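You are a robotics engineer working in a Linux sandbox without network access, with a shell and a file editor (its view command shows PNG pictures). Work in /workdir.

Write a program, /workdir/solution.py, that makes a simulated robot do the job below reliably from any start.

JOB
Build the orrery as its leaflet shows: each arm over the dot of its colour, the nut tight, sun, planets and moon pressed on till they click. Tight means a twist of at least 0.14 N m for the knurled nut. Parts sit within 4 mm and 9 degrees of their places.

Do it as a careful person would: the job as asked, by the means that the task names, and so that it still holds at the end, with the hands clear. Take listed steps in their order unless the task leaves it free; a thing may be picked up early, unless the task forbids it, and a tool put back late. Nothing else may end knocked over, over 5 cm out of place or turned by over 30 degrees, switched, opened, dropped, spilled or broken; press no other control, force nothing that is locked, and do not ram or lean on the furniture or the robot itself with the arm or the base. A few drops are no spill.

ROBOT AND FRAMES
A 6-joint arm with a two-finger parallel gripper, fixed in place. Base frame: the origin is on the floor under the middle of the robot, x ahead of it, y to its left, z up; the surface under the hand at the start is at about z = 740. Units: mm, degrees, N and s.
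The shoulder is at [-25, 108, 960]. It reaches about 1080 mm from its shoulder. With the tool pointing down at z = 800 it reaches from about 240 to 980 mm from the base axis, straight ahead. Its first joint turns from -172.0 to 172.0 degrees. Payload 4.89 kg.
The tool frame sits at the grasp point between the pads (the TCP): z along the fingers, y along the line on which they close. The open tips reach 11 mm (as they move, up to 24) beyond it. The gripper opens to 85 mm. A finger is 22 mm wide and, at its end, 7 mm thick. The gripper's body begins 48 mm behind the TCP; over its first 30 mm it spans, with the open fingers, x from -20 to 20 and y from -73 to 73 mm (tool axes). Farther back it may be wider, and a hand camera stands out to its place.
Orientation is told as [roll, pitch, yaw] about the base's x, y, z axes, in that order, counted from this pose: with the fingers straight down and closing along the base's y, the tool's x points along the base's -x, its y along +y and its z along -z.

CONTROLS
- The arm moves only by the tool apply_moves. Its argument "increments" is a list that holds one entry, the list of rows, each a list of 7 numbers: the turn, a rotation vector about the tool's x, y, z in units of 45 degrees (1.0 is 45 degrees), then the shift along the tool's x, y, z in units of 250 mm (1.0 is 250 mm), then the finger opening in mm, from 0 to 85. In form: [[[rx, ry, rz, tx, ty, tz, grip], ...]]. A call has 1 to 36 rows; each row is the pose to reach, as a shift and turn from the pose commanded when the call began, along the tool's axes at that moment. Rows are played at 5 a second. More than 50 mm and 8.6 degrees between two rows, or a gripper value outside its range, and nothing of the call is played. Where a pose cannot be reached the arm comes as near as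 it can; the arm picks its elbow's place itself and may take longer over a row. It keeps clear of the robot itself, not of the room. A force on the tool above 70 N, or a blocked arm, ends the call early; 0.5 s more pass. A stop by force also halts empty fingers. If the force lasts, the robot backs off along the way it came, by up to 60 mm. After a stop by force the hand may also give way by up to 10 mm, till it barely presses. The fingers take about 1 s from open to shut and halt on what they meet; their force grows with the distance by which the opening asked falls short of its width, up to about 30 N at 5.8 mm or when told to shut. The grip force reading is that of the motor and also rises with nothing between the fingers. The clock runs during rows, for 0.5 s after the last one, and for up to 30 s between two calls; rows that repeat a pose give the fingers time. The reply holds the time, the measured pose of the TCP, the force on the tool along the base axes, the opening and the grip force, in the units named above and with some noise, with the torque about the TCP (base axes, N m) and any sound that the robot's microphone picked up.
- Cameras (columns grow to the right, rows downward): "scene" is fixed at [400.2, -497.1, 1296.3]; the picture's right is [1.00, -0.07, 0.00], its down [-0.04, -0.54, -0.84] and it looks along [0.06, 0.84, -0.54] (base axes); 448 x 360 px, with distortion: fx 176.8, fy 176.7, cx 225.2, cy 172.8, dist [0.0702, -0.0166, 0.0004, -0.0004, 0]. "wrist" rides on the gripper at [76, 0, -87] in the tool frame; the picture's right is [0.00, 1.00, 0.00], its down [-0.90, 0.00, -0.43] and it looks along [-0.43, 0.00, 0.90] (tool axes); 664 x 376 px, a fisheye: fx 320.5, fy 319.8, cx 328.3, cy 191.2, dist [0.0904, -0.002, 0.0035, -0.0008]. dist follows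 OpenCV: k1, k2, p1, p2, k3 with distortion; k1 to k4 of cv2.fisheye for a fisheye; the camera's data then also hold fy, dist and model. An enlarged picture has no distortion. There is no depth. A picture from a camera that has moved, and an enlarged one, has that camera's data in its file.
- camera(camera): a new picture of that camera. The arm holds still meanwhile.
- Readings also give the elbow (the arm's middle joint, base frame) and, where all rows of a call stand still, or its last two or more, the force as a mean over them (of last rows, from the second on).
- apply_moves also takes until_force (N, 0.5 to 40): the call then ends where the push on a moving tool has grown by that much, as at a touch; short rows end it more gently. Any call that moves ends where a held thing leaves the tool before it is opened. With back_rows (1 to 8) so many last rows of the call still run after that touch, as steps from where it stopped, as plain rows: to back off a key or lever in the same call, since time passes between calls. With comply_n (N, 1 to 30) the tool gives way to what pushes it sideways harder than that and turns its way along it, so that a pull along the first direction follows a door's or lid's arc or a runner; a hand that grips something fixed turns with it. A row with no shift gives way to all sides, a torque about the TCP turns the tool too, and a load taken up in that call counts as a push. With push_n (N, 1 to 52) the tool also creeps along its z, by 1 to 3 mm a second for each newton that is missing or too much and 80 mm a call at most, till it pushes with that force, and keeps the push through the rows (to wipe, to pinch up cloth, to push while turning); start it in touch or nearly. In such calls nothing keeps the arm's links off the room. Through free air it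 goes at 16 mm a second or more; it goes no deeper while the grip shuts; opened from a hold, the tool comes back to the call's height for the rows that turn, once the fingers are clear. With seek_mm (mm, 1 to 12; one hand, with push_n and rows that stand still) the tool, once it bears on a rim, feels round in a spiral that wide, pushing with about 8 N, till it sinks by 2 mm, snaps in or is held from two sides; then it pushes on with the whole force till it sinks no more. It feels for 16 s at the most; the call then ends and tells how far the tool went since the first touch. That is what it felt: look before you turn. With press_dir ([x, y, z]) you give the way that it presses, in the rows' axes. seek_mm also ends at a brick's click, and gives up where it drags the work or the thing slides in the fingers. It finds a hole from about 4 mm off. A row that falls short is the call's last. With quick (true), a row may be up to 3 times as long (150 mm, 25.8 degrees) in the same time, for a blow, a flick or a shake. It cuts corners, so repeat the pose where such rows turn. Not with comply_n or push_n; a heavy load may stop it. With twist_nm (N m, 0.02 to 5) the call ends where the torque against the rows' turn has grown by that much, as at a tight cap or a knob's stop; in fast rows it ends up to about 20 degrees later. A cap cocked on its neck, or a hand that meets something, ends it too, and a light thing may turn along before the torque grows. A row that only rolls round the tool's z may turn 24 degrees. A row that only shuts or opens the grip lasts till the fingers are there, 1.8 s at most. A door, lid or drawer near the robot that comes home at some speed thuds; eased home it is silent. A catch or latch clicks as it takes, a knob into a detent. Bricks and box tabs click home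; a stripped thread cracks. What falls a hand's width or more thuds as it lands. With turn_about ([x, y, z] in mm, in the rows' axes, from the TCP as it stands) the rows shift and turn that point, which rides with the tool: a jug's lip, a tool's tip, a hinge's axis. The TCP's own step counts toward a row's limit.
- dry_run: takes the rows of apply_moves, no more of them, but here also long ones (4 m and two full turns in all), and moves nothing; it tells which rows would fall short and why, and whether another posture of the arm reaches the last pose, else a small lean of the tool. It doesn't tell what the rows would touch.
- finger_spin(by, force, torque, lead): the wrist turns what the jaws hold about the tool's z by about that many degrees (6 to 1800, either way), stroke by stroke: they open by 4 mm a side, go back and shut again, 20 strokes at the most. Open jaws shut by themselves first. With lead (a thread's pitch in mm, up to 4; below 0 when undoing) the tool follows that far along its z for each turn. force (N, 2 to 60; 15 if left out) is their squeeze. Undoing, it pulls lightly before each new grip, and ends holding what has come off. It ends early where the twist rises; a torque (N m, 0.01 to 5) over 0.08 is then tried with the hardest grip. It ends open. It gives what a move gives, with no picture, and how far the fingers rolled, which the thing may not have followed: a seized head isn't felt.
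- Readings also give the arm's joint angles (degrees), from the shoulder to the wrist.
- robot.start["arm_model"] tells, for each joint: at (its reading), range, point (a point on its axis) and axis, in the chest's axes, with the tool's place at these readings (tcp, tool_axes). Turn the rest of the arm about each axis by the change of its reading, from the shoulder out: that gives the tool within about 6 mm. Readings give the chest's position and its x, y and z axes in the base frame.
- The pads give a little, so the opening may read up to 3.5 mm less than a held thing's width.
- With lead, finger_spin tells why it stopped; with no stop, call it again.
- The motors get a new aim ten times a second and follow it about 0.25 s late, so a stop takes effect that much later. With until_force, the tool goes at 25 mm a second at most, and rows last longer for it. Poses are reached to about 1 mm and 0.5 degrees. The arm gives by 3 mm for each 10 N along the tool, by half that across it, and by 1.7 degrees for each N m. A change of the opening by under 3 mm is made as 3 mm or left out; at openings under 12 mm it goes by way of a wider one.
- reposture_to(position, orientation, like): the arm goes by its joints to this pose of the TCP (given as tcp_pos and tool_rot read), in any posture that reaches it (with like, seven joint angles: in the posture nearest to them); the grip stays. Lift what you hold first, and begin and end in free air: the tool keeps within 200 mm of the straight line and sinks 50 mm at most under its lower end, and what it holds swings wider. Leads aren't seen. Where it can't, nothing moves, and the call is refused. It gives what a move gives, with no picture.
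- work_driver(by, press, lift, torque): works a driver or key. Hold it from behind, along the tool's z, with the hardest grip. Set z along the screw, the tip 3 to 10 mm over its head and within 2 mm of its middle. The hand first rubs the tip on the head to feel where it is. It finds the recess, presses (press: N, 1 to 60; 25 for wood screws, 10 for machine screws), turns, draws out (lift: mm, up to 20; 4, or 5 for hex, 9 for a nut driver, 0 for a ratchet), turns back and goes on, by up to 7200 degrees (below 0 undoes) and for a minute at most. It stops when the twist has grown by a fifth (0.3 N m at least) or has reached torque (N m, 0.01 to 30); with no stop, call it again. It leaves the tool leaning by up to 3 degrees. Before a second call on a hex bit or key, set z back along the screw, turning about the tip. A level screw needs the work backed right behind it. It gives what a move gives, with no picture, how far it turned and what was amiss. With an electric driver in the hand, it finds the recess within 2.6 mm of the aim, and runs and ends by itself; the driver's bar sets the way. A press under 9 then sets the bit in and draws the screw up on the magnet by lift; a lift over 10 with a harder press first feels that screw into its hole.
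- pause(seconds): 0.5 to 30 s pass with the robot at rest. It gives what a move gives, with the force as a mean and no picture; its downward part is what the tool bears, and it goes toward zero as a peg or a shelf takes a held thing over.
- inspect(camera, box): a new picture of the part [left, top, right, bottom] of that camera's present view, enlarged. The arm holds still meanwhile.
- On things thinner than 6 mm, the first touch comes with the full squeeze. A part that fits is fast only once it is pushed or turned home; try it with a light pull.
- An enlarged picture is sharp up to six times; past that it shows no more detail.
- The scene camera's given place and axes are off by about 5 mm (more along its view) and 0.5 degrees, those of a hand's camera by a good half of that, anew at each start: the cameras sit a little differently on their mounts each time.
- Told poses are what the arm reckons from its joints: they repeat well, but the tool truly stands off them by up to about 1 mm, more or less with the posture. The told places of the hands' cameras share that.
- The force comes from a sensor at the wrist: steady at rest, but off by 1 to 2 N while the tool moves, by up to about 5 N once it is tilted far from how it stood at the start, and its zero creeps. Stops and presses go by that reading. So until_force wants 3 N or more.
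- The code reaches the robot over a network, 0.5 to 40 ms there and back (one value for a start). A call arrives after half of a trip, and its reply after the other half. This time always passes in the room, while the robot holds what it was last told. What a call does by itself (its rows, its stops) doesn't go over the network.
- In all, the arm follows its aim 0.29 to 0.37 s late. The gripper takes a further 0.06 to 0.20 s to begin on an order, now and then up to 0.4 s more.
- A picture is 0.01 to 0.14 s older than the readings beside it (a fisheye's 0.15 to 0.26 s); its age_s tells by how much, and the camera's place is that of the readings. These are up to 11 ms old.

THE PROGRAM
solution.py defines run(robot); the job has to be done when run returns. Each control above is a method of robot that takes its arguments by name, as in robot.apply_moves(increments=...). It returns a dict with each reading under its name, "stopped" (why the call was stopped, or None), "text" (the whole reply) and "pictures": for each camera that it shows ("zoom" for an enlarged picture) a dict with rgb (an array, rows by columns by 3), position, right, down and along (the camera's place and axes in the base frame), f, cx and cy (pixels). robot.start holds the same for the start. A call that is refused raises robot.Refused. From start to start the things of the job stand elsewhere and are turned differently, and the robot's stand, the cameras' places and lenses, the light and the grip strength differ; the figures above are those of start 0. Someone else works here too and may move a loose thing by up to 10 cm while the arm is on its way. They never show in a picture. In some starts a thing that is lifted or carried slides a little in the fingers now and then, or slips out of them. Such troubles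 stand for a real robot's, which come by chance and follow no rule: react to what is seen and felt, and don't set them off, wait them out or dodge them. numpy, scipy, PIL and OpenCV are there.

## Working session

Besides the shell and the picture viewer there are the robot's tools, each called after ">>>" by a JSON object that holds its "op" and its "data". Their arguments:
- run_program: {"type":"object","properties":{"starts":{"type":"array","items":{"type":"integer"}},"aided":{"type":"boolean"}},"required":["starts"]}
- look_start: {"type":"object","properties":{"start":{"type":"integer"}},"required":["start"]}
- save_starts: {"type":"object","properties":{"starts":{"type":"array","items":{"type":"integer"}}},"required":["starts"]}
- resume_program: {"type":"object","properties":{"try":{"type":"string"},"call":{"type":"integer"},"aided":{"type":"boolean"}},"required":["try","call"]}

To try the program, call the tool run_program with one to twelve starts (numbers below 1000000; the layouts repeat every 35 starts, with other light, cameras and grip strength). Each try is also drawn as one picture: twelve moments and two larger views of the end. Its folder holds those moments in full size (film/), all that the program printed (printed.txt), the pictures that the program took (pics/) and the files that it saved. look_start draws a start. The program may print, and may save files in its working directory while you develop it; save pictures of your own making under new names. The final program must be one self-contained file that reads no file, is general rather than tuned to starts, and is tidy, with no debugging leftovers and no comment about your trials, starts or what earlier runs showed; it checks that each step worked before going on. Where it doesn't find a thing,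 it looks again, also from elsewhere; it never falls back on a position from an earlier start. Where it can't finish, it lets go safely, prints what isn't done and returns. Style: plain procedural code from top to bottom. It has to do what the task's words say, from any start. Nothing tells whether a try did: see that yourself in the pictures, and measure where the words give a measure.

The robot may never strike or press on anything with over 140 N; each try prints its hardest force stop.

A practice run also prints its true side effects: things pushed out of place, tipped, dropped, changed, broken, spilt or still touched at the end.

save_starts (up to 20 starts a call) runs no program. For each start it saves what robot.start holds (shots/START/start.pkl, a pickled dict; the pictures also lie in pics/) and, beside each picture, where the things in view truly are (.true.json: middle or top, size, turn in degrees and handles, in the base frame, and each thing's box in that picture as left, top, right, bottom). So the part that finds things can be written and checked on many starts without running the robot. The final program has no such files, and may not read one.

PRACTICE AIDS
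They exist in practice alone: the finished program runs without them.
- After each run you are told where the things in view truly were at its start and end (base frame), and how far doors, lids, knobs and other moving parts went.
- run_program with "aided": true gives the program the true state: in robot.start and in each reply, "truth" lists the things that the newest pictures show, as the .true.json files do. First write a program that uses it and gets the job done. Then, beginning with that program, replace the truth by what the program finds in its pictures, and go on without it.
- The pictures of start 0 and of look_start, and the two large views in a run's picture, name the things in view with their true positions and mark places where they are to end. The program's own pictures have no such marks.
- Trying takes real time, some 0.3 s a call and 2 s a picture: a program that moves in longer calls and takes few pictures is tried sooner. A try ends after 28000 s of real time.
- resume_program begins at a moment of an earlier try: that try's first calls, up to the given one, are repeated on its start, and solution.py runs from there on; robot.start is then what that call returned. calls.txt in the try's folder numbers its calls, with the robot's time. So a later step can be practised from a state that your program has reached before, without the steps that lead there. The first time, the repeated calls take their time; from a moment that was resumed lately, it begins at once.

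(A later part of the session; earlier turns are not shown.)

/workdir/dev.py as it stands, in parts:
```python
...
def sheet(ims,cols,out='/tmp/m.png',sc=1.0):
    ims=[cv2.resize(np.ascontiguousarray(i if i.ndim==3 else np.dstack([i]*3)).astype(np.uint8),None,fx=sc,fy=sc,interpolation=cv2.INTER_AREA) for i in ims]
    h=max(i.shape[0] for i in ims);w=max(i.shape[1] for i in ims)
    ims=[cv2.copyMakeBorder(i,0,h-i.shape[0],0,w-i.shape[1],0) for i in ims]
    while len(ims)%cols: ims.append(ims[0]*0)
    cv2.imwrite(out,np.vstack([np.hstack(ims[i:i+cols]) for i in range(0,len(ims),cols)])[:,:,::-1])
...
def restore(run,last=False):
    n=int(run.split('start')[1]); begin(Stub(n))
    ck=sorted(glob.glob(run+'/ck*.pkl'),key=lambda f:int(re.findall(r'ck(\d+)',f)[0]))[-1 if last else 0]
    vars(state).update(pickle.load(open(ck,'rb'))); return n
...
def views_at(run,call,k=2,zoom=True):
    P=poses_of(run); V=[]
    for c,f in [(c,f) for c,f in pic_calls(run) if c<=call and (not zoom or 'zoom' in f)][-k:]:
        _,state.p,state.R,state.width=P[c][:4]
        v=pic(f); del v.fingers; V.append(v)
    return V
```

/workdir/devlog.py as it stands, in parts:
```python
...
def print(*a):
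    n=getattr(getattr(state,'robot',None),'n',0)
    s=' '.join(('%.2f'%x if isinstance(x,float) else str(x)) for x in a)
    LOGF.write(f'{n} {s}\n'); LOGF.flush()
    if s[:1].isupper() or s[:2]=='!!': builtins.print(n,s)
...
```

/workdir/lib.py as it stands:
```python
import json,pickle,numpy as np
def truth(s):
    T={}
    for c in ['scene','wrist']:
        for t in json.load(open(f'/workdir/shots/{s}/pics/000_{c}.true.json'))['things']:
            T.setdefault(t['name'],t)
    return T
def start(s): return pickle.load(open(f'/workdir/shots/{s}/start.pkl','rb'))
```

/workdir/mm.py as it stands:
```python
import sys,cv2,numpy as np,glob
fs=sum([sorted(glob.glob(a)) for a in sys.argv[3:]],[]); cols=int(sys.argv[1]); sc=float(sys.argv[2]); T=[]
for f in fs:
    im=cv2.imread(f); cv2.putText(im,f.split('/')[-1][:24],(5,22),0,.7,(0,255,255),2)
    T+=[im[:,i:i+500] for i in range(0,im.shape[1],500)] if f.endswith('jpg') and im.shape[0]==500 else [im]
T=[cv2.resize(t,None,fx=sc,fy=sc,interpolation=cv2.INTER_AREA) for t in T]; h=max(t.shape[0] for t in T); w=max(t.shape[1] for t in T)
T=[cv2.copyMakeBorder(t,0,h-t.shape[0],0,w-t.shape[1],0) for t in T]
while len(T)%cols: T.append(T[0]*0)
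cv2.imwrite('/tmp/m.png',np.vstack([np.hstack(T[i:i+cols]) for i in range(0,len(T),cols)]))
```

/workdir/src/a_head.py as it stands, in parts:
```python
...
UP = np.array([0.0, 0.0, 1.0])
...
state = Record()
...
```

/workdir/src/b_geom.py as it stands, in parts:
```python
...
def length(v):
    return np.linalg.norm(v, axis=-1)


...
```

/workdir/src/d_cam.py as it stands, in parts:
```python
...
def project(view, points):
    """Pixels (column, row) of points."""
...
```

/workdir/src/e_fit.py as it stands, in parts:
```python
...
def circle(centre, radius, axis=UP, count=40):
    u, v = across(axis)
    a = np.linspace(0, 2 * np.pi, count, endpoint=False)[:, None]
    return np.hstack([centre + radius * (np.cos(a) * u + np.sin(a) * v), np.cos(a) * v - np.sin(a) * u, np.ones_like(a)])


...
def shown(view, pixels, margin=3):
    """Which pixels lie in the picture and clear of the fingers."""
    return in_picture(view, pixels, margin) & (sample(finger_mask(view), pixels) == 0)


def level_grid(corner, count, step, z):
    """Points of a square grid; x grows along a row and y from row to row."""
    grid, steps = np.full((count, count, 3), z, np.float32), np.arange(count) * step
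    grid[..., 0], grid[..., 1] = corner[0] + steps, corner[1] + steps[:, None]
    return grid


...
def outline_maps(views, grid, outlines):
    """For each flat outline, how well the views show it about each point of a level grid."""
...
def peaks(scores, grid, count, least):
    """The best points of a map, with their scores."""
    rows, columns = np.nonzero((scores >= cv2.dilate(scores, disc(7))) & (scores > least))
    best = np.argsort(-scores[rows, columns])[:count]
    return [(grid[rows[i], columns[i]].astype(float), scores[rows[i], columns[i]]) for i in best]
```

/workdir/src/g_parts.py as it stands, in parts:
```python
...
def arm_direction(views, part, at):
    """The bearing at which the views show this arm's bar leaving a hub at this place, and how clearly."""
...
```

```bash
cd /workdir
awk '$1>=575 && $1<=640' runs/025_start34/log.txt | cut -c1-170; echo ...; awk '$1>=745 && $1<=785' runs/025_start34/log.txt | cut -c1-170
```

```text
578 see pin 0.85 [0.2 0.4 1.3]
582 see black planet 0.88 [ 744.8 -107.5  755.5] 0.00
582 ready? black planet  0.2 1000.0
582 take black planet cost 0.2 lean 0 25.00 [ 744.8 -107.5  774.4]
585 width 13.20 14.00
586 mount plan black planet 0.24
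590 see pin 0.84 [-2.9  1.1  0.2]
592 held fits [47.2 67.2 54.5]
592 see held 0.94 [-1.1 -0.1 -0.2] [ -0. -30.  -0.]
594 sink 5 -6.21 [-1.  -1.  -0.8]
594 on pin [ 0.3  0.1 -9.2] [-1.  -1.  -0.8] 
595 rocked [ -0.3  -2.  -20.2] [-3.3 -6.1  5.6] 
596 !! heard thud
601 press 14 [-0.4 -0.2 -7.5] [-3.7 -0.7 12.4] thud 0.36 0.00
602 press 20 [-1.4 -0.6 -8.1] [-3.  -0.6 18.1] thud 0.67 0.00
603 press 26 [-2.3 -0.5 -9. ] [-2.9 -0.6 24.5] thud 0.85 0.00
604 press 33 [-2.9 -0.6 -9.7] [-2.6 -0.5 31.5] thud 1.43 0.00
605 press 41 [ -3.9  -0.7 -10.4] [-2.8 -0.4 38.9] thud 2.43 0.00
606 press 50 [ -4.4  -0.5 -10.8] [-3.1 -0.5 48.4] thud 4.00 0.00
607 Black planet: the black planet did not click.
613 see black planet 0.48 [703.9 158.6 857.3] 162.33
613 see black planet not there [704.2 153.8 878.5]
621 see black planet 0.82 [561.4 134.8 745.8] 88.18
621 ready? black planet lying 42.6 4.5
621 take black planet cost 4.5 lean 0 35.58 [557.4 141.8 765.8]
624 width 24.00 24.58
625 set down black planet cost 0.4 [528.9 145.  746.7]
629 touch [ 0.6  0.1 -0.9]
634 see black planet 0.80 [529.6 144.2 745.9] 87.95
634 ready? black planet lying 0.7 1000.0
634 take black planet cost 0.7 lean 50 25.00 [527.  155.2 765.5]
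637 width 14.00 14.00
638 set down black planet cost 0.1 [528.9 145.  756.6]
...
750 see red planet 0.97 [732.6  25.9 757.2] 0.00
750 ready? red planet  0.4 1000.0
750 take red planet cost 0.4 lean 0 27.00 [732.6  25.9 775.2]
753 width 15.20 16.00
754 mount plan red planet 0.42
758 see pin 0.87 [2.3 0.  3.7]
760 held fits [98. 98. 98.]
760 see held 0.98 [-0.4  0.5  0.2] [-0.  -0.2  0. ]
762 sink 5 -4.23 [-1.  -1.1  0.5]
762 on pin [-0.7 -0.6 -7.2] [-1.  -1.1  0.5] 
763 rocked [ -0.5  -0.5 -10.5] [-0.9 -1.7  5. ] 
769 press 14 [ -0.6  -0.5 -25.6] [-2.7 -1.6  5.6]  0.14 0.00
770 press 20 [ -1.2  -0.8 -26.9] [-3.5 -1.8 17.6]  0.20 0.00
771 press 26 [ -2.   -1.2 -28.5] [-2.5 -1.6 24. ]  0.30 0.00
772 press 33 [ -2.5  -1.4 -30. ] [-2.1 -1.8 30.6]  0.41 0.00
773 press 41 [ -2.9  -1.4 -31.4] [-2.  -1.9 39.1]  0.71 0.00
774 press 50 [ -3.   -1.8 -32.2] [-1.3 -2.1 48. ]  1.39 0.00
775 Red planet: the red planet did not click.
781 see red planet 0.40 [665.6 208.7 879.3] 51.25
781 see red planet 0.36 [592.5 182.  898.6] 0.00
781 see red planet not there [624.2 178.2 892.8]
```

```bash
cd /workdir; ls runs/025_start34/n059* runs/025_start34/n07[56]*; python mm.py 2 0.8 runs/025_start34/n0590_pin.jpg runs/025_start34/n0592_held.jpg runs/025_start34/n0758_pin.jpg runs/025_start34/n0760_held.jpg; grep -h "see pin" runs/024_start*/log.txt runs/025_start*/log.txt | awk '{print $4}' | sort | uniq -c | awk '{printf "%s:%s ",$2,$1}'
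```

```text
runs/025_start34/n0590_pin.jpg
runs/025_start34/n0592_held.jpg
runs/025_start34/n0750_red_planet.jpg
runs/025_start34/n0758_pin.jpg
runs/025_start34/n0760_held.jpg
0.62:1 0.68:1 0.70:1 0.73:2 0.74:1 0.75:1 0.76:2 0.77:1 0.79:2 0.80:2 0.81:2 0.82:2 0.83:2 0.84:1 0.85:2 0.86:1 0.87:2 0.88:5 0.89:3 0.90:2 0.91:8 0.92:1 0.93:3 0.94:1 0.95:11 0.96:3 0.97:2 0.98:15 0.99:1 
```

View /tmp/m.png

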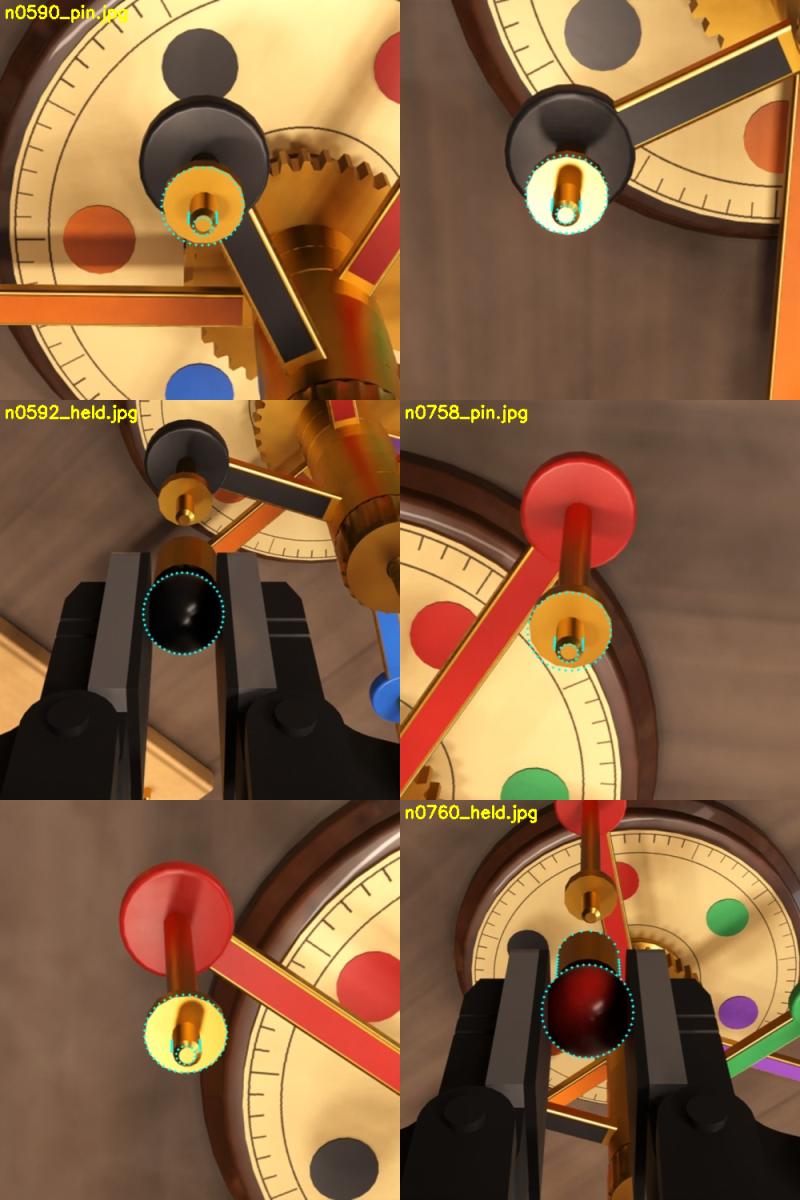

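```bash
cd /workdir && cat > t_pin.py <<'EOF'
import glob,re,sys,numpy as np
rows=[]
for f in sorted(sum([glob.glob(f'runs/{r}_start*/log.txt') for r in sys.argv[1:]],[])):
    name=None; cur=None
    for l in open(f):
        m=re.match(r'\d+ mount plan (.*?) [\d.]+$',l.strip())
        if m: name=m[1]; cur=dict(run=f.split('/')[1],name=name); rows.append(cur)
        if cur is None: continue
        v=[np.array(x.split(),float) for x in re.findall(r'\[([-\d. e+]+)\]',l)]
        if ' see held' in l: cur['held']=np.r_[v[0],v[1]]; cur['q']=l.split()[3]
        if ' on pin' in l: cur['on']=np.r_[v[0],v[1][2]]; cur['s0']='snap' in l
        if ' seek' in l and 'nut' not in l: cur['seek']=v[0]
        if ' rocked' in l: cur['rock']=np.r_[v[0][2],v[1][2]]; cur['s1']='snap' in l
        if ' press ' in l: cur.setdefault('press',[]).append((int(l.split()[2]),v[0][2]))
np.set_printoptions(precision=1,suppress=True,linewidth=200)
for r in sorted([r for r in rows if 'on' in r],key=lambda r:r['name']):
    print(r['run'][2:].replace('start',''),r['name'].split()[0],r['q'],r['held'][[0,2,4]],r['on'],'SEEK' if 'seek' in r else '',r.get('rock',''),'S' if r.get('s1') or r['s0'] else '',[(a,float(b)) for a,b in r.get('press',[])[-1:]])
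EOF
python t_pin.py 024 025 | tr -s ' '
```

```text
4_1 black 0.89 [-0.7 -0.1 0.1] [ 0.5 -0.1 -6.6 0.5] [-11.3 7. ] [(20, -2.3)]
4_17 black 0.78 [-0.7 0. -0.1] [-0.2 0.2 -8.5 0.1] [-9. 5.9] [(14, -1.7)]
4_27 black 0.94 [ 0. 1.2 -0.4] [-0.3 -0.3 -5.9 0.6] [-8.9 5.1] [(20, -2.1)]
4_4 black 0.94 [-0.9 0.2 -0. ] [ 0.8 0.4 -6.4 1.6] [-11.9 5.8] [(20, -2.8)]
4_5 black 0.67 [-0.7 -0. 0. ] [-0.7 0.3 -7.4 0.4] [-10.6 5.3] [(14, -1.8)]
4_6 black 0.96 [-0.8 0. -0.1] [ 0.9 -0.1 -3.9 3.5] [-10.5 4.5] [(20, -2.4)]
5_3 black 0.96 [-0.3 0.3 -0.4] [ 0.3 -0.2 -4.5 0.6] [-10.3 5.6] [(20, -2.9)]
5_34 black 0.96 [-1.5 1.5 1.7] [ 0.3 0.1 -9.2 -0.8] [-20.2 5.6] [(50, -10.8)]
5_34 black 0.91 [-0.5 0. -0.1] [ 0.1 -0.2 -6.6 -0.3] [-9.1 6.1] [(14, -2.5)]
4_1 blue 1.00 [-0.9 0.2 0.2] [-0.1 -0.4 -4.9 1.2] [-10.9 6.1] [(20, -4.0)]
4_17 blue 1.00 [-0.4 0.3 0.2] [ 0.2 -0.3 -8.3 0.2] [-10.8 6. ] [(20, -3.2)]
4_24 blue 1.00 [-1.4 0.6 -0.1] [ 1.6 -0.3 -5.2 1.4] [-11.1 6.4] [(50, -7.2)]
4_27 blue 1.00 [-0.5 1.4 -0. ] [ 0.8 -0.1 -3.9 1.9] [-9.4 5.9] [(20, -3.2)]
4_4 blue 0.97 [-0.7 0.1 -0. ] [ 0.5 -0.4 -9.2 -0.4] [-12.2 4.4] [(20, -3.7)]
4_5 blue 1.00 [-1.1 0. -0. ] [ 0.6 0. -6.8 1. ] [-7.6 5.6] [(20, -4.0)]
4_6 blue 0.98 [-1.1 0.3 -0. ] [-0. -0.3 -8.1 0.3] [-11.4 5.3] [(20, -2.7)]
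5_3 blue 1.00 [-0.3 0.9 0.3] [ 0.3 0.1 -5.2 0.6] [-8.9 5.8] [(20, -2.9)]
5_34 blue 1.00 [-2. 1.2 0.6] [ 0.7 0.1 -5.4 1.7] [-11.5 6.7] [(20, -4.0)]
4_1 green 1.00 [-1.3 1.7 0.5] [-0.4 0.2 -5.8 0.7] [-12.5 5.5] [(20, -2.6)]
4_17 green 0.98 [-1. 1.7 0.3] [ -0.5 -0.2 -10.2 -0.3] [-13.7 5.1] [(20, -2.2)]
4_24 green 0.98 [-0.8 1.9 0.1] [-0.6 -0.5 -7.9 -0.1] [-12.5 6.2] [(20, -1.8)]
4_27 green 0.96 [-0. 0.5 0.2] [ 0. 0.3 -7.9 0.5] [-10.5 6.7] [(20, -3.2)]
4_4 green 0.98 [-1.1 0.4 0.5] [-0.6 -0.2 -8.3 -0. ] [-12.5 6.1] [(20, -2.9)]
4_5 green 0.95 [-0.3 -0.1 -0.2] [-0.5 0.5 -4.4 1.5] [-10.2 6.3] [(20, -4.4)]
4_6 green 0.96 [-0.7 0.2 0.2] [ 0.7 -0.2 -3.1 0.7] [-11.9 5.9] [(20, -2.7)]
5_3 green 1.00 [-0.4 0.4 -0.5] [ 0.2 -0.5 -6.9 0.3] [-11.1 6.3] [(20, -3.1)]
5_34 green 0.98 [-1.5 1.1 0.5] [-0.7 -0.2 -9.9 -0.4] [-11.8 5.5] [(14, -1.9)]
4_1 moon 0.97 [-1.1 0.5 -0.4] [ 0.7 0.3 -5.9 1. ] [-13.7 4.9] [(14, -3.1)]
4_17 moon 0.88 [-0.2 1. -0.2] [ 0.1 -0.1 -10. -0.2] [-16. 5.6] [(26, -7.7)]
4_24 moon 0.92 [ 0.2 -0.8 -0.7] [-0.2 0. -5.3 0.5] [-14.6 5.6] S []
4_27 moon 0.95 [ 0.2 0.1 -0.2] [ 0.5 -0.3 -6.9 0.6] [-14.2 5.6] [(14, -3.0)]
4_4 moon 1.00 [-0.5 -0.3 0.1] [ 0.1 0. -10.6 -0.4] [-16.7 5.7] S []
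4_5 moon 0.92 [-1.2 0.8 -0.1] [ 0.1 0.4 -6.9 0.8] [-14.2 5.5] [(14, -2.3)]
4_6 moon 0.94 [ 0.2 -0.3 -0.6] [-0. -0.3 -4.8 0.8] [-13.9 6.1] [(14, -3.2)]
5_3 moon 0.94 [-0.7 -0.3 -0.6] [ 0.5 0.2 -4.3 1.1] [-13.7 5.6] [(14, -2.2)]
5_34 moon 0.98 [-1.2 1.5 0.1] [ 1.6 0.4 -8.3 0.7] [-15.9 6.2] [(14, -2.9)]
4_1 orange 1.00 [-1.6 0.1 0.2] [ 0.5 0.2 -4.4 0.8] [-13.7 5.3] [(20, -7.9)]
4_17 orange 1.00 [-0.9 1.2 0. ] [ 0.4 -0.1 -6. 0.8] [-13.5 5.3] [(14, -4.1)]
4_24 orange 1.00 [-0.9 -0.5 0.2] [ 0.3 -0.9 -8.2 -0.1] [-12.9 5.7] [(50, -15.0)]
4_27 orange 0.97 [-0.6 0.1 0.1] [-0.1 0.1 -5.5 0.2] [-12.4 4.8] [(20, -6.2)]
4_4 orange 1.00 [-0.8 0.3 0.3] [ 1. 0.5 -6.7 0.6] [-14.1 5.8] [(14, -4.6)]
4_5 orange 0.97 [0.1 0.1 0. ] [-0. -0.4 -7.7 0.2] [-11.1 4.6] [(50, -15.6)]
4_6 orange 1.00 [-1.1 0.2 0.3] [ 0.4 -0.3 -3.6 0.4] [-14.1 5.1] [(20, -5.5)]
5_3 orange 1.00 [ 0.2 -0.1 -0.1] [ 0. 0.1 -4.4 0.4] [-11.6 5.7] [(20, -7.5)]
5_34 orange 1.00 [-1.7 -0.5 0.2] [ 0.4 -0.9 -7.2 0.6] [-13.4 5.8] [(20, -8.4)]
4_1 purple 0.98 [-1.3 -0.1 -0.5] [ 0.3 1.3 -5.9 1.5] [-11.7 5.5] [(20, -9.3)]
4_17 purple 0.83 [ 0.9 -0.4 -1.5] [-0.2 0.7 -8.1 0.8] [-10.1 5.2] [(20, -7.1)]
4_24 purple 0.83 [ 0.5 -0.8 -1.3] [ 0.2 0.7 -9. 0.4] [-11.9 6.6] [(20, -7.8)]
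4_27 purple 0.98 [-0.4 1. -0.7] [-0.5 0.5 -4.3 1.2] [-7.6 5.3] [(20, -12.3)]
4_4 purple 1.00 [-2.2 -0.2 -0.6] [ 0.4 0.5 -8.3 -0.3] [-14.3 5.9] [(50, -24.3)]
4_5 purple 1.00 [-0.7 0.9 -1.1] [-0.1 0.1 -6. 0.5] [-12.7 5.5] [(20, -8.1)]
4_6 purple 0.85 [-1.7 1.1 0.6] [ -0.4 -0.1 -10.3 -0.6] [-15.8 5.1] [(20, -6.1)]
5_3 purple 1.00 [0.4 0.6 0.2] [-0.1 1.6 -4.7 3.5] [-7.5 5.9] [(20, -11.1)]
5_34 purple 0.85 [-0.2 -1. -1.4] [ 0.1 0.8 -9.1 -0.1] [-12.4 5.8] [(14, -6.6)]
4_1 red 0.98 [-0.7 -0. -0. ] [ 0.3 0.3 -4.5 0.7] [-15.6 7. ] [(33, -10.3)]
4_17 red 1.00 [ 0. 0.2 -0.3] [-0.3 0.2 -9.9 -0. ] [-13.4 6.7] [(41, -11.4)]
4_24 red 1.00 [-1.1 -0. -0.1] [ 0.1 0.1 -5. 0.3] [-15. 5.9] [(41, -9.7)]
4_27 red 1.00 [-0.2 0.3 -0.4] [ 0. -0.5 -6.4 0.7] [-13.7 6.4] [(33, -9.4)]
4_4 red 1.00 [-1.2 0.5 0.3] [-0.3 -0.4 -9.2 -0. ] [-15.9 5.8] [(41, -10.9)]
4_5 red 1.00 [-0.3 -0.4 -0.4] [-0.1 -0.3 -8.1 0.1] [-15.5 5.8] [(41, -11.2)]
4_6 red 1.00 [-1.6 0.5 0.1] [ 0.2 -0.3 -4.4 0.8] [-16.5 4.4] [(26, -7.1)]
5_3 red 0.96 [ 0.1 0.4 -0.4] [-0.1 -0.3 -6.2 0.8] [-12. 5.1] [(41, -12.7)]
5_34 red 0.98 [-0.4 0.2 -0.2] [-0.7 -0.6 -7.2 0.5] [-10.5 5. ] [(50, -32.2)]
4_1 sun 0.97 [-1. 0.2 0.2] [ 0.4 0.1 -7. 0.4] [-9.8 4.5] [(20, -1.9)]
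4_17 sun 1.00 [-0.5 0.7 0.1] [ 0.5 -0.3 -8.8 -0.2] [-10.4 5.7] [(20, -1.4)]
4_24 sun 0.92 [-0.1 -0.8 -0.2] [-0. 0.3 -8. -0.3] [-9.9 6.2] [(14, -1.6)]
4_27 sun 0.94 [-0.4 0.4 0.1] [-0.1 0.2 -6.8 0.2] [-9.3 4.2] [(20, -1.4)]
4_4 sun 1.00 [-1.6 -0.4 0.1] [ 0.2 0. -9.5 -0.5] [-9.7 4.9] [(20, -2.0)]
4_5 sun 0.97 [-0.6 0.2 -0.1] [-0.2 0.4 -5.7 0.2] [-9.5 6.5] [(20, -2.0)]
4_6 sun 0.97 [-1.3 0.2 0.1] [-0.3 -0.7 -6.3 0.5] [-9.8 6.9] [(20, -0.9)]
5_3 sun 1.00 [-0.1 0.6 -0.2] [-0. 0.2 -6.6 0.3] [-9.7 7. ] [(20, -1.5)]
5_34 sun 0.97 [-1.2 0.2 0.1] [ 0. 0.2 -9.1 -0.2] [-9.5 3.9] [(20, -2.2)]
```

```bash
cd /workdir && for r in 024_start24 024_start5 024_start4; do grep -B6 -A2 "press 50" runs/$r/log.txt | cut -c1-100 | grep "press\|heard"; echo; done; grep -B5 -A1 "press 41" runs/024_start17/log.txt | cut -c1-100| grep "press\|heard"; grep -c . runs/024_start17/log.txt
```

```text
662 press 14 [ 0.3 -0.3 -1. ] [ 0.5 -1.1 10. ]  0.30 0.00
663 press 20 [ 0.7 -0.  -2.1] [ 1.2 -0.8 18. ]  0.51 0.00
664 press 26 [ 1.3  0.7 -3.5] [ 1.1 -0.7 24.1]  0.70 0.00
665 press 33 [ 1.8  0.6 -4.8] [ 2.4  0.4 30.7]  0.71 0.00
666 press 41 [ 2.8  1.2 -6.2] [ 2.6  1.1 38.8]  0.93 0.00
667 heard snap
667 press 50 [ 4.9  2.2 -7.2] [ 3.1  2.1 47.5] snap 1.31 0.00
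721 press 14 [ 1.1 -0.6 -4.8] [ 0.8 -1.   9.3]  0.30 0.00
722 press 20 [ 1.6 -1.6 -7.1] [ 1.8 -1.2 17.1]  0.51 0.00
723 press 26 [ 1.8 -2.3 -8.8] [ 1.9 -2.  23.4]  0.73 0.00
724 press 33 [  3.1  -3.7 -11. ] [ 1.6 -2.4 30.6]  0.81 0.00
725 press 41 [  3.2  -4.8 -12.5] [ 1.7 -2.6 39.1]  0.80 0.00
726 press 50 [  4.9  -7.4 -15. ] [ 3.  -4.3 46.5]  1.12 0.00
727 heard snap

606 press 14 [ 0.7 -0.  -5.5] [ 0.7 -0.2  9.5]  0.42 0.00
607 press 20 [ 1.6 -0.6 -7.5] [ 1.6 -1.3 17.4]  0.50 0.00
608 press 26 [ 2.3 -1.6 -9.4] [ 1.5 -2.2 23.6]  0.64 0.00
609 press 33 [  3.1  -3.  -11.4] [ 1.5 -2.5 30.3]  0.76 0.00
610 press 41 [  4.   -4.1 -13.3] [ 1.1 -2.9 38. ]  0.98 0.00
611 press 50 [  5.3  -7.1 -15.6] [ 2.2 -3.6 46.6]  1.36 0.00
612 heard snap

621 press 14 [-0.9  0.4 -4.1] [-3.  -0.3  8.3]  0.50 0.00
622 press 20 [-2.3  0.6 -7.1] [-3.8 -0.1 16.9]  0.86 0.00
623 press 26 [-4.3  0.9 -9.7] [-4.  -0.3 23.2]  0.64 0.00
624 press 33 [ -6.3   1.1 -11.6] [-3.4 -0.  29.6]  0.54 0.00
625 press 41 [-11.    1.6 -15.6] [-6.4  0.9 37. ]  0.57 0.00
626 press 50 [-23.5   3.9 -24.3] [-12.4   2.6  42.4]  1.62 0.00
627 heard snap

673 press 14 [-1.1 -0.2 -3.1] [-4.   0.4  9.5]  0.20 0.00
674 press 20 [-3.1 -0.2 -5.2] [-5.   0.3 17.2]  0.10 0.00
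675 press 26 [-4.3 -0.4 -7.6] [-4.7  0.7 23.2]  0.45 0.00
676 press 33 [-6.5 -0.5 -9.1] [-5.   0.7 30.5]  0.20 0.00
677 heard snap
677 press 41 [ -7.7   0.4 -11.4] [-3.8  1.  38.3] snap 0.28 0.00
386
```

```bash
cd /workdir && grep "black arm" runs/025_start30/log.txt | cut -c1-120 | head -24; grep -h -B3 "see held" runs/02[45]_start*/log.txt | grep -A3 "mount plan .* arm\|mount plan gear\|mount plan nut" | grep "see held" | python -c "
import sys,re,numpy as np
for l in sys.stdin:
    v=np.array(' '.join(re.findall(r'\[(.*?)\]',l)).split(),float)
    if abs(v[:3]).max()>2.2 or abs(v[3:]).max()>3 or float(l.split()[3])<0.7: print(l.strip())"; python mm.py 2 0.6 $(ls runs/025_start30/n*black_arm* | head -6)
```

```text
50 survey black arm [562.5 233.8 740. ]
542 see black arm not there [562.5 233.8 740. ]
550 see black arm not there [714.5 239.8 740. ]
554 see black arm not there [562.3 233.9 740. ]
585 survey black arm None
590 see black arm 0.29 [658.8 442.9 762.5] 0.00
590 see black arm 0.18 [715.8 469.6 739.8] 0.00
590 see fallen black arm 0.31 [713.5 437.3 753.1] 152.50
590 see black arm not there [721.3 398.9 763. ]
595 see fallen black arm 0.35 [1020.2    9.2  735. ] 52.82
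595 see black arm not there [979.7  -1.4 754.9]
599 see fallen black arm 0.35 [947.1 -29.5 840.8] 40.78
599 see black arm not there [914.6 -16.2 784.6]
604 see fallen black arm 0.26 [967.5   3.2 794.8] 21.79
604 see black arm not there [992.6 -40.6 760.4]
604 Black arm: the black arm is not to be seen.
635 survey black arm None
640 see fallen black arm 0.26 [1094.3  -36.3  808.3] 143.75
640 see black arm not there [1137.1  -37.2  731.8]
644 see fallen black arm 0.34 [1153.7  -48.3  817.5] 129.10
644 see black arm not there [1093.5  -79.5  846.9]
648 see fallen black arm 0.29 [1119.5  -34.4  852.8] 125.36
648 see black arm not there [1119.4  -39.1  747. ]
648 Black arm: the black arm is not to be seen.
524 see held 0.93 [ 0.4 -0.1 -0.3] [-0.3  0.8 -3.3]
318 see held 1.00 [0.2 0.8 0. ] [ 0.1  0.  -4.3]
440 see held 0.98 [0.6 0.1 2.5] [0.6 0.7 0.3]
579 see held 0.62 [-0.4  0.3 -0.3] [ 0.2 -0.2 -0. ]
```

View /tmp/m.png

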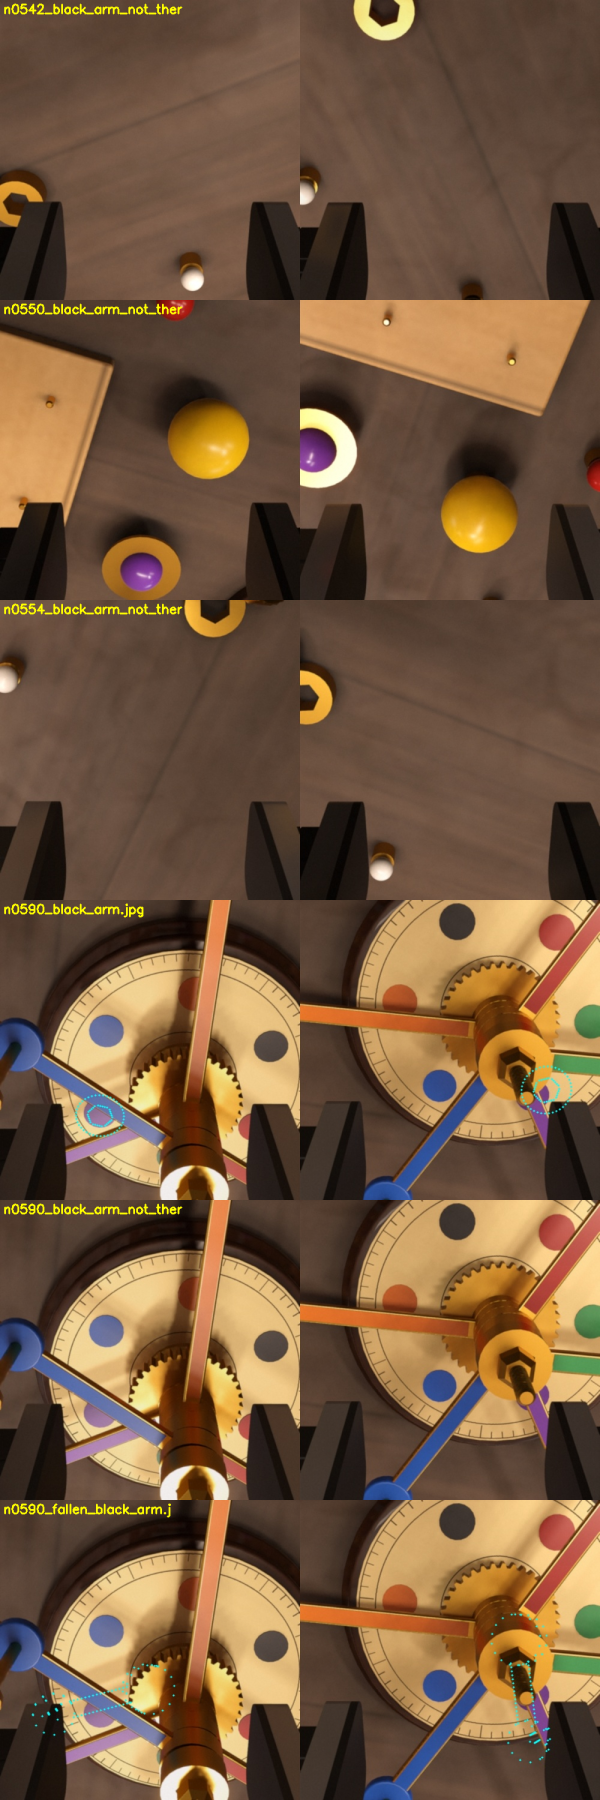

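```bash
cd /workdir && awk '$1>=322 && $1<=345' runs/025_start30/log.txt | cut -c1-130; grep "^585 survey" runs/025_start30/log.txt | head -3; cat > t_x.py <<'EOF'
from dev import *
run='runs/025_start30'; restore(run)
V=views_at(run,585,10); p=state.parts['black arm']; at=np.array([634.,164,740])
grid=level_grid(state.base[:2]-580,1160,1.0,752); m=outline_maps(V,grid,[circle(np.zeros(3), r, count=64) for r in (13,6.5)])
pk=peaks(np.sqrt(np.maximum(m,.02).prod(0)),grid,14,.17); print([(a[:2].round(),round(float(s),2)) for a,s in pk[:6]])
for a,s in pk:
    if length((a-at)[:2])<8: print(a,s,arm_direction(V,p,a-UP*12))
ims=[]
for v in V:
    u=project(v,at+[15,-15,0])
    if shown(v,u,70): ims.append(v.rgb[int(u[1])-70:int(u[1])+70,int(u[0])-70:int(u[0])+70])
sheet(ims,6,sc=1.6)
EOF
python t_x.py
```

```text
322 see blue arm 0.93 [532.3 706.4 739.2] 0.00
322 ready? blue arm  1.2 1000.0
327 see nut 1.00 [847.  368.6 739.9] 0.00
327 ready? nut  6.1 0.0
327 take nut cost 0.0 lean 0 38.00 [847.  368.6 765.9]
330 width 26.90 27.00
331 set down nut cost 0.8 [640.5 141.8 740. ]
335 touch [ 0.2  0.4 11.9]
335 Nut: something stands where the part was to be set down.
335 set down nut cost 0.0 [640.5 141.8 740. ]
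339 touch [ 0.4  0.  11.9]
339 Setting down: something stands where the part was to be set down.
339 set down nut cost 0.0 [640.5 141.8 740. ]
343 touch [-1.  -0.1 11.8]
343 Setting down: something stands where the part was to be set down.
585 survey black arm None
585 survey nut [632.3 163.9 740. ]
585 survey black planet [534.3 295.9 757.3]
[(array([632., 164.]), 0.79), (array([307., 693.]), 0.45), (array([724., 396.]), 0.38), (array([775., 292.]), 0.34), (array([806.,  43.]), 0.33), (array([1020.,  434.]), 0.32)]
[632.46 163.77 752.  ] 0.7921708 (np.float64(317.0), np.float64(0.0))
```

View /tmp/m.png

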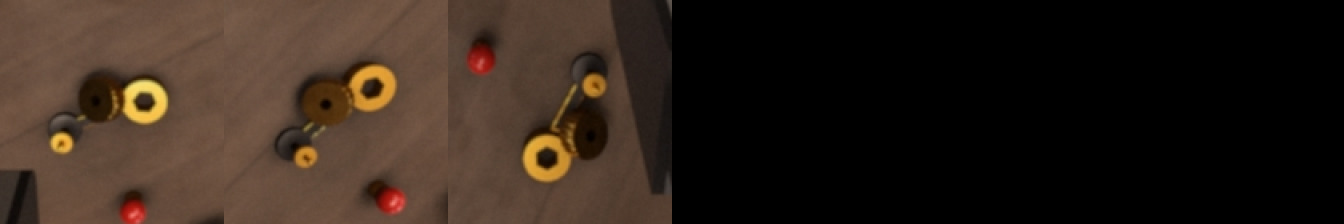

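```bash
cd /workdir && awk '$1>=326 && $1<=410' runs/025_start22/log.txt | grep -v "held fits\|width" | cut -c1-120 | head -60
```

```text
326 sink 8 -1.59 [-1.  -0.7  1.1]
332 see orange arm 0.72 [ 54.4 727.  738.8] 0.00
332 ready? orange arm  1.7 1000.0
332 take orange arm cost 1.7 lean 24 37.00 [ 62.4 732.7 768.2]
336 mount plan orange arm 1.15
338 see dial 0.78 [-0.3  0.1 -0.2]
339 see held 1.00 [-1.4  0.  -1.3] [ 0.2  0.6 -0.1]
342 sink 7 -4.55 [-1.6  0.1  0.3]
343 sink 8 0.69 [-1.4  0.1  0.4]
344 sink 8 -0.39 [-2.1 -0.2  6.6]
350 see red arm 0.88 [343.8 795.9 739.4] 0.00
350 ready? red arm  1.3 1000.0
350 take red arm cost 1.3 lean 0 37.00 [343.8 795.9 769.2]
354 mount plan red arm 1.35
357 Red arm: injected drop at [419.6 715.1 930.6]: [([372.0, 699.0, 781.0], 95)].
361 see fallen red arm 0.76 [415.4 723.9 814.9] 94.42
361 ready? red arm lying 24.4 1000.0
361 take red arm cost 24.4 lean 45 37.00 [390.1 735.1 825.3]
365 set down red arm cost 0.6 [283.3 738.5 742.7]
366 !! heard thud
369 touch [ 0.7 -0.1  0.4]
374 see red arm 0.89 [285.1 739.4 739.3] 0.00
374 ready? red arm  1.3 1000.0
374 take red arm cost 1.3 lean 0 37.00 [285.1 739.4 769.2]
378 mount plan red arm 1.34
380 see dial 0.93 [-0.6  0.1  0.1]
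381 see held 1.00 [-1.8 -0.2 -0.9] [ 0.1  0.8 -0.3]
384 sink 7 -5.05 [ 0.1  0.2 -0.5]
385 sink 8 -7.55 [-0.3 -0.   1.8]
385 Red arm: the red arm found no seat.
385 set down red arm cost 0.0 [283.3 738.5 740. ]
389 touch [ 0.1 -0.3  0.2]
395 see red arm 0.89 [284.7 738.2 738.6] 0.00
395 ready? red arm  1.3 1000.0
395 take red arm cost 1.3 lean 24 37.00 [290.2 730.1 768.2]
399 mount plan red arm 0.68
401 see dial 0.82 [ 0.   0.2 -0. ]
402 see held 1.00 [-1.5  0.2 -1.2] [ 0.2  0.3 -0.1]
405 sink 7 2.38 [-0.2  0.6  0.2]
406 sink 7 -4.52 [-0.9  0.2  0.7]
407 sink 8 -11.62 [-0.2  0.5  0. ]
407 Red arm: the red arm found no seat.
407 set down red arm cost 0.0 [283.3 738.5 740. ]
```

```bash
cd /workdir && awk '$1>=382 && $1<=461' runs/025_start28/log.txt | grep -v "held fits" | cut -c1-120 | head -40; echo; awk '$1>=378 && $1<=520' runs/025_start7/log.txt | grep  "ready\|take\|fallen\|touch" | cut -c1-120 | head -44
```

```text
382 Red arm: injected drop at [545.  557.7 929.4]: [([571.0, 583.0, 750.0], 95)].
386 see fallen red arm 0.71 [571.6 523.1 753. ] 94.87
386 ready? red arm lying 9.8 1000.0
386 take red arm cost 9.8 lean 5 23 [577.7 527.3 768.9]
389 width 11.90 12
390 set down red arm cost 3.7 [411.5 560.5 754. ]
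394 touch [-0.3 -0.4 -1. ]
399 see fallen red arm 0.64 [411.7 560.1 753. ] 94.42
399 ready? red arm lying 9.7 1000.0
399 take red arm cost 9.7 lean 4 23 [418.8 559.1 769. ]
402 width 11.90 12
403 set down red arm cost 3.2 [411.5 560.5 754. ]
407 touch [-0.5 -0.3 -0.8]
412 see fallen red arm 0.65 [411.3 560.7 752.7] 94.39
412 ready? red arm lying 9.7 1000.0
412 take red arm cost 9.7 lean 4 23 [418.4 559.7 768.7]
415 width 11.90 12
416 set down red arm cost 3.2 [411.5 560.5 754. ]
420 touch [-0.3  0.  -1.2]
425 see fallen red arm 0.70 [411.7 560.7 752.8] 94.18
425 ready? red arm lying 9.7 1000.0
425 take red arm cost 9.7 lean 4 23 [418.9 559.8 768.8]
428 width 11.90 12
429 set down red arm cost 3.2 [411.5 560.5 754. ]
433 touch [ 0.   0.4 -1.4]
438 see fallen red arm 0.59 [412.2 560.5 752.4] 94.29
438 ready? red arm lying 9.7 1000.0
438 take red arm cost 9.7 lean 4 23 [419.3 559.5 768.4]
441 width 11.90 12
442 set down red arm cost 3.2 [411.5 560.5 754. ]
446 touch [ 0.2 -0.4 -1.3]
452 see fallen red arm 0.65 [412.  560.7 752.9] 94.17
452 ready? red arm lying 9.7 1000.0
452 take red arm cost 9.7 lean 4 23 [419.1 559.7 768.9]
455 width 11.90 12
456 set down red arm cost 3.2 [411.5 560.5 754. ]
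460 touch [-0.  -0.1 -1.2]
461 Red arm: there is no way to take the red arm for mounting.

382 see fallen purple arm 0.64 [457.3 449.8 752.3] 92.87
382 ready? purple arm lying 16.7 1000.0
382 take purple arm cost 16.7 lean 1 23.00 [533.4 300.  766.7]
390 touch [-0.1  0.1 -2.4]
395 see fallen purple arm 0.53 [302.2 292.9 751.8] 92.85
395 ready? purple arm lying 9.6 1000.0
395 take purple arm cost 9.6 lean 3 23 [302.4 286.1 768. ]
403 touch [-0.3  0.4 -2. ]
409 see fallen purple arm 0.58 [287.6 347.4 752.4] 93.10
409 ready? purple arm lying 9.7 1000.0
409 take purple arm cost 9.7 lean 3 23 [287.8 340.5 768.6]
417 touch [-0.   0.4 -1.3]
422 see fallen purple arm 0.52 [287.  346.5 752.2] 93.50
422 ready? purple arm lying 9.7 1000.0
422 take purple arm cost 9.7 lean 3 23 [287.2 339.5 768.3]
430 touch [-0.  -0.3 -1.6]
435 see fallen purple arm 0.54 [287.1 345.3 752.3] 93.44
435 ready? purple arm lying 9.7 1000.0
435 take purple arm cost 9.7 lean 3 23 [287.3 338.3 768.4]
443 touch [ 0.  -0.3 -1.3]
448 see fallen purple arm 0.63 [286.5 346.6 749.9] 93.62
448 ready? purple arm lying 10.0 1000.0
448 take purple arm cost 10.0 lean 4 23 [289.2 339.9 768.5]
456 touch [ 0.1 -0.1 -4. ]
457 Purple arm: there is no way to take the purple arm for mounting.
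461 see fallen purple arm 0.73 [287.4 346.7 752.6] 92.99
461 ready? purple arm lying 9.7 1000.0
461 take purple arm cost 9.7 lean 3 23 [289.9 340.3 768.7]
469 touch [-0.3  0.1 -1.2]
474 see fallen purple arm 0.72 [286.3 346.3 752.1] 93.09
474 ready? purple arm lying 9.7 1000.0
474 take purple arm cost 9.7 lean 3 23 [288.9 339.9 768.2]
482 touch [-0.1 -0.1 -1.6]
487 see fallen purple arm 0.75 [286.9 346.3 752.1] 92.83
487 ready? purple arm lying 9.6 1000.0
487 take purple arm cost 9.6 lean 3 23 [289.4 340.  768.3]
495 touch [ 0.4 -0.2 -1.7]
500 see fallen purple arm 0.69 [287.5 345.8 752.2] 93.21
500 ready? purple arm lying 9.7 1000.0
500 take purple arm cost 9.7 lean 3 23 [290.  339.4 768.3]
508 touch [-0.1  0.4 -1.5]
513 see fallen purple arm 0.64 [286.7 346.5 751.1] 92.20
513 ready? purple arm lying 2.4 1000.0
513 take purple arm cost 2.4 lean 45 23.00 [452.3 311.8 766.4]
```

```bash
cd /workdir && awk '$1>=351 && $1<=455' runs/025_start24/log.txt | grep -v "survey\|not there" | cut -c1-110 | head -24; awk '$1>=546 && $1<=575' runs/025_start11/log.txt | grep -v survey| cut -c1-110 | head -12; awk '$1>=653 && $1<=657' runs/025_start7/log.txt | cut -c1-110;  python mm.py 2 0.6 $(ls runs/025_start24/n03[5-7]*purple_arm.jpg | head -3) $(ls runs/025_start24/n044*purple_arm.jpg | head -1) $(ls runs/025_start11/n055*fallen_black_arm.jpg | head -2) $(ls runs/025_start7/n065*fallen_green_arm.jpg | head -1) runs/025_start22/n0361*fallen*
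```

```text
351 !! stopped in row 14: the held thing left the tool; the commanded pose is now the measured one [730.4, 203
351 !! heard thud
351 Purple arm: the purple arm is no longer in the fingers.
357 see fallen purple arm 0.42 [686.5 225.9 776. ] 93.97
365 see fallen purple arm 0.21 [702.9 169.  796.6] 15.68
369 see fallen purple arm 0.23 [773.6 194.8 742.5] 37.66
373 see fallen purple arm 0.59 [686.2 227.  777.6] 93.29
373 ready? purple arm lying 36.4 1000.0
373 take purple arm cost 36.4 lean 45 23 [697.6 231.1 797.6]
375 short [ 0.5 -0.4 17.1]
375 Purple arm: the hand met something on its way down.
379 see fallen purple arm 0.46 [688.1 224.7 772.6] 93.81
387 see fallen purple arm 0.27 [714.8 150.3 910.2] 138.19
391 see fallen purple arm 0.33 [680.7 226.7 816.4] 94.69
396 see fallen purple arm 0.25 [630.7 250.  899. ] 126.90
432 see fallen purple arm 0.40 [644.4 153.8 867.8] 36.18
436 see fallen purple arm 0.41 [699.2 233.1 811.1] 95.00
440 see fallen purple arm 0.72 [686.5 227.  777.7] 93.03
440 ready? purple arm lying 36.4 1000.0
440 take purple arm cost 36.4 lean 45 23 [697.8 231.2 797.6]
442 short [ 0.6  0.1 16.8]
442 Purple arm: the hand met something on its way down.
446 see fallen purple arm 0.61 [686.6 226.8 777.9] 93.14
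446 ready? purple arm lying 39.4 1000.0
546 Black arm: injected drop at [ 826.3 -120.3  904.2]: [].
550 see fallen black arm 0.34 [ 815.6 -122.2  789.8] 62.02
550 see black arm not there [ 826.3 -120.3  740. ]
559 see black arm 0.29 [852.9 -99.  738.4] 0.00
559 see fallen black arm 0.42 [847.1 -96.6 749.7] 95.51
559 see black arm not there [852.3 -98.3 740. ]
564 see fallen black arm 0.37 [ 709.2 -272.9  827.4] 38.88
564 see black arm not there [ 697.3 -309.3  740. ]
568 see fallen black arm 0.33 [ 702.5 -233.8  741.8] 70.14
568 see black arm not there [ 725.3 -250.7  841.3]
572 see black arm 0.28 [ 764.7 -306.8  762.8] 0.00
572 see black arm 0.27 [ 697.6 -265.3  740.7] 0.00
653 Green arm: injected drop at [489.4 548.1 929.5]: [([516.0, 588.0, 765.0], 132)].
657 see fallen green arm 0.66 [493.6 619.2 757.1] 131.61
657 ready? green arm lying 1000.0 1000.0
657 Green arm: there is no way to take the green arm for mounting.
```

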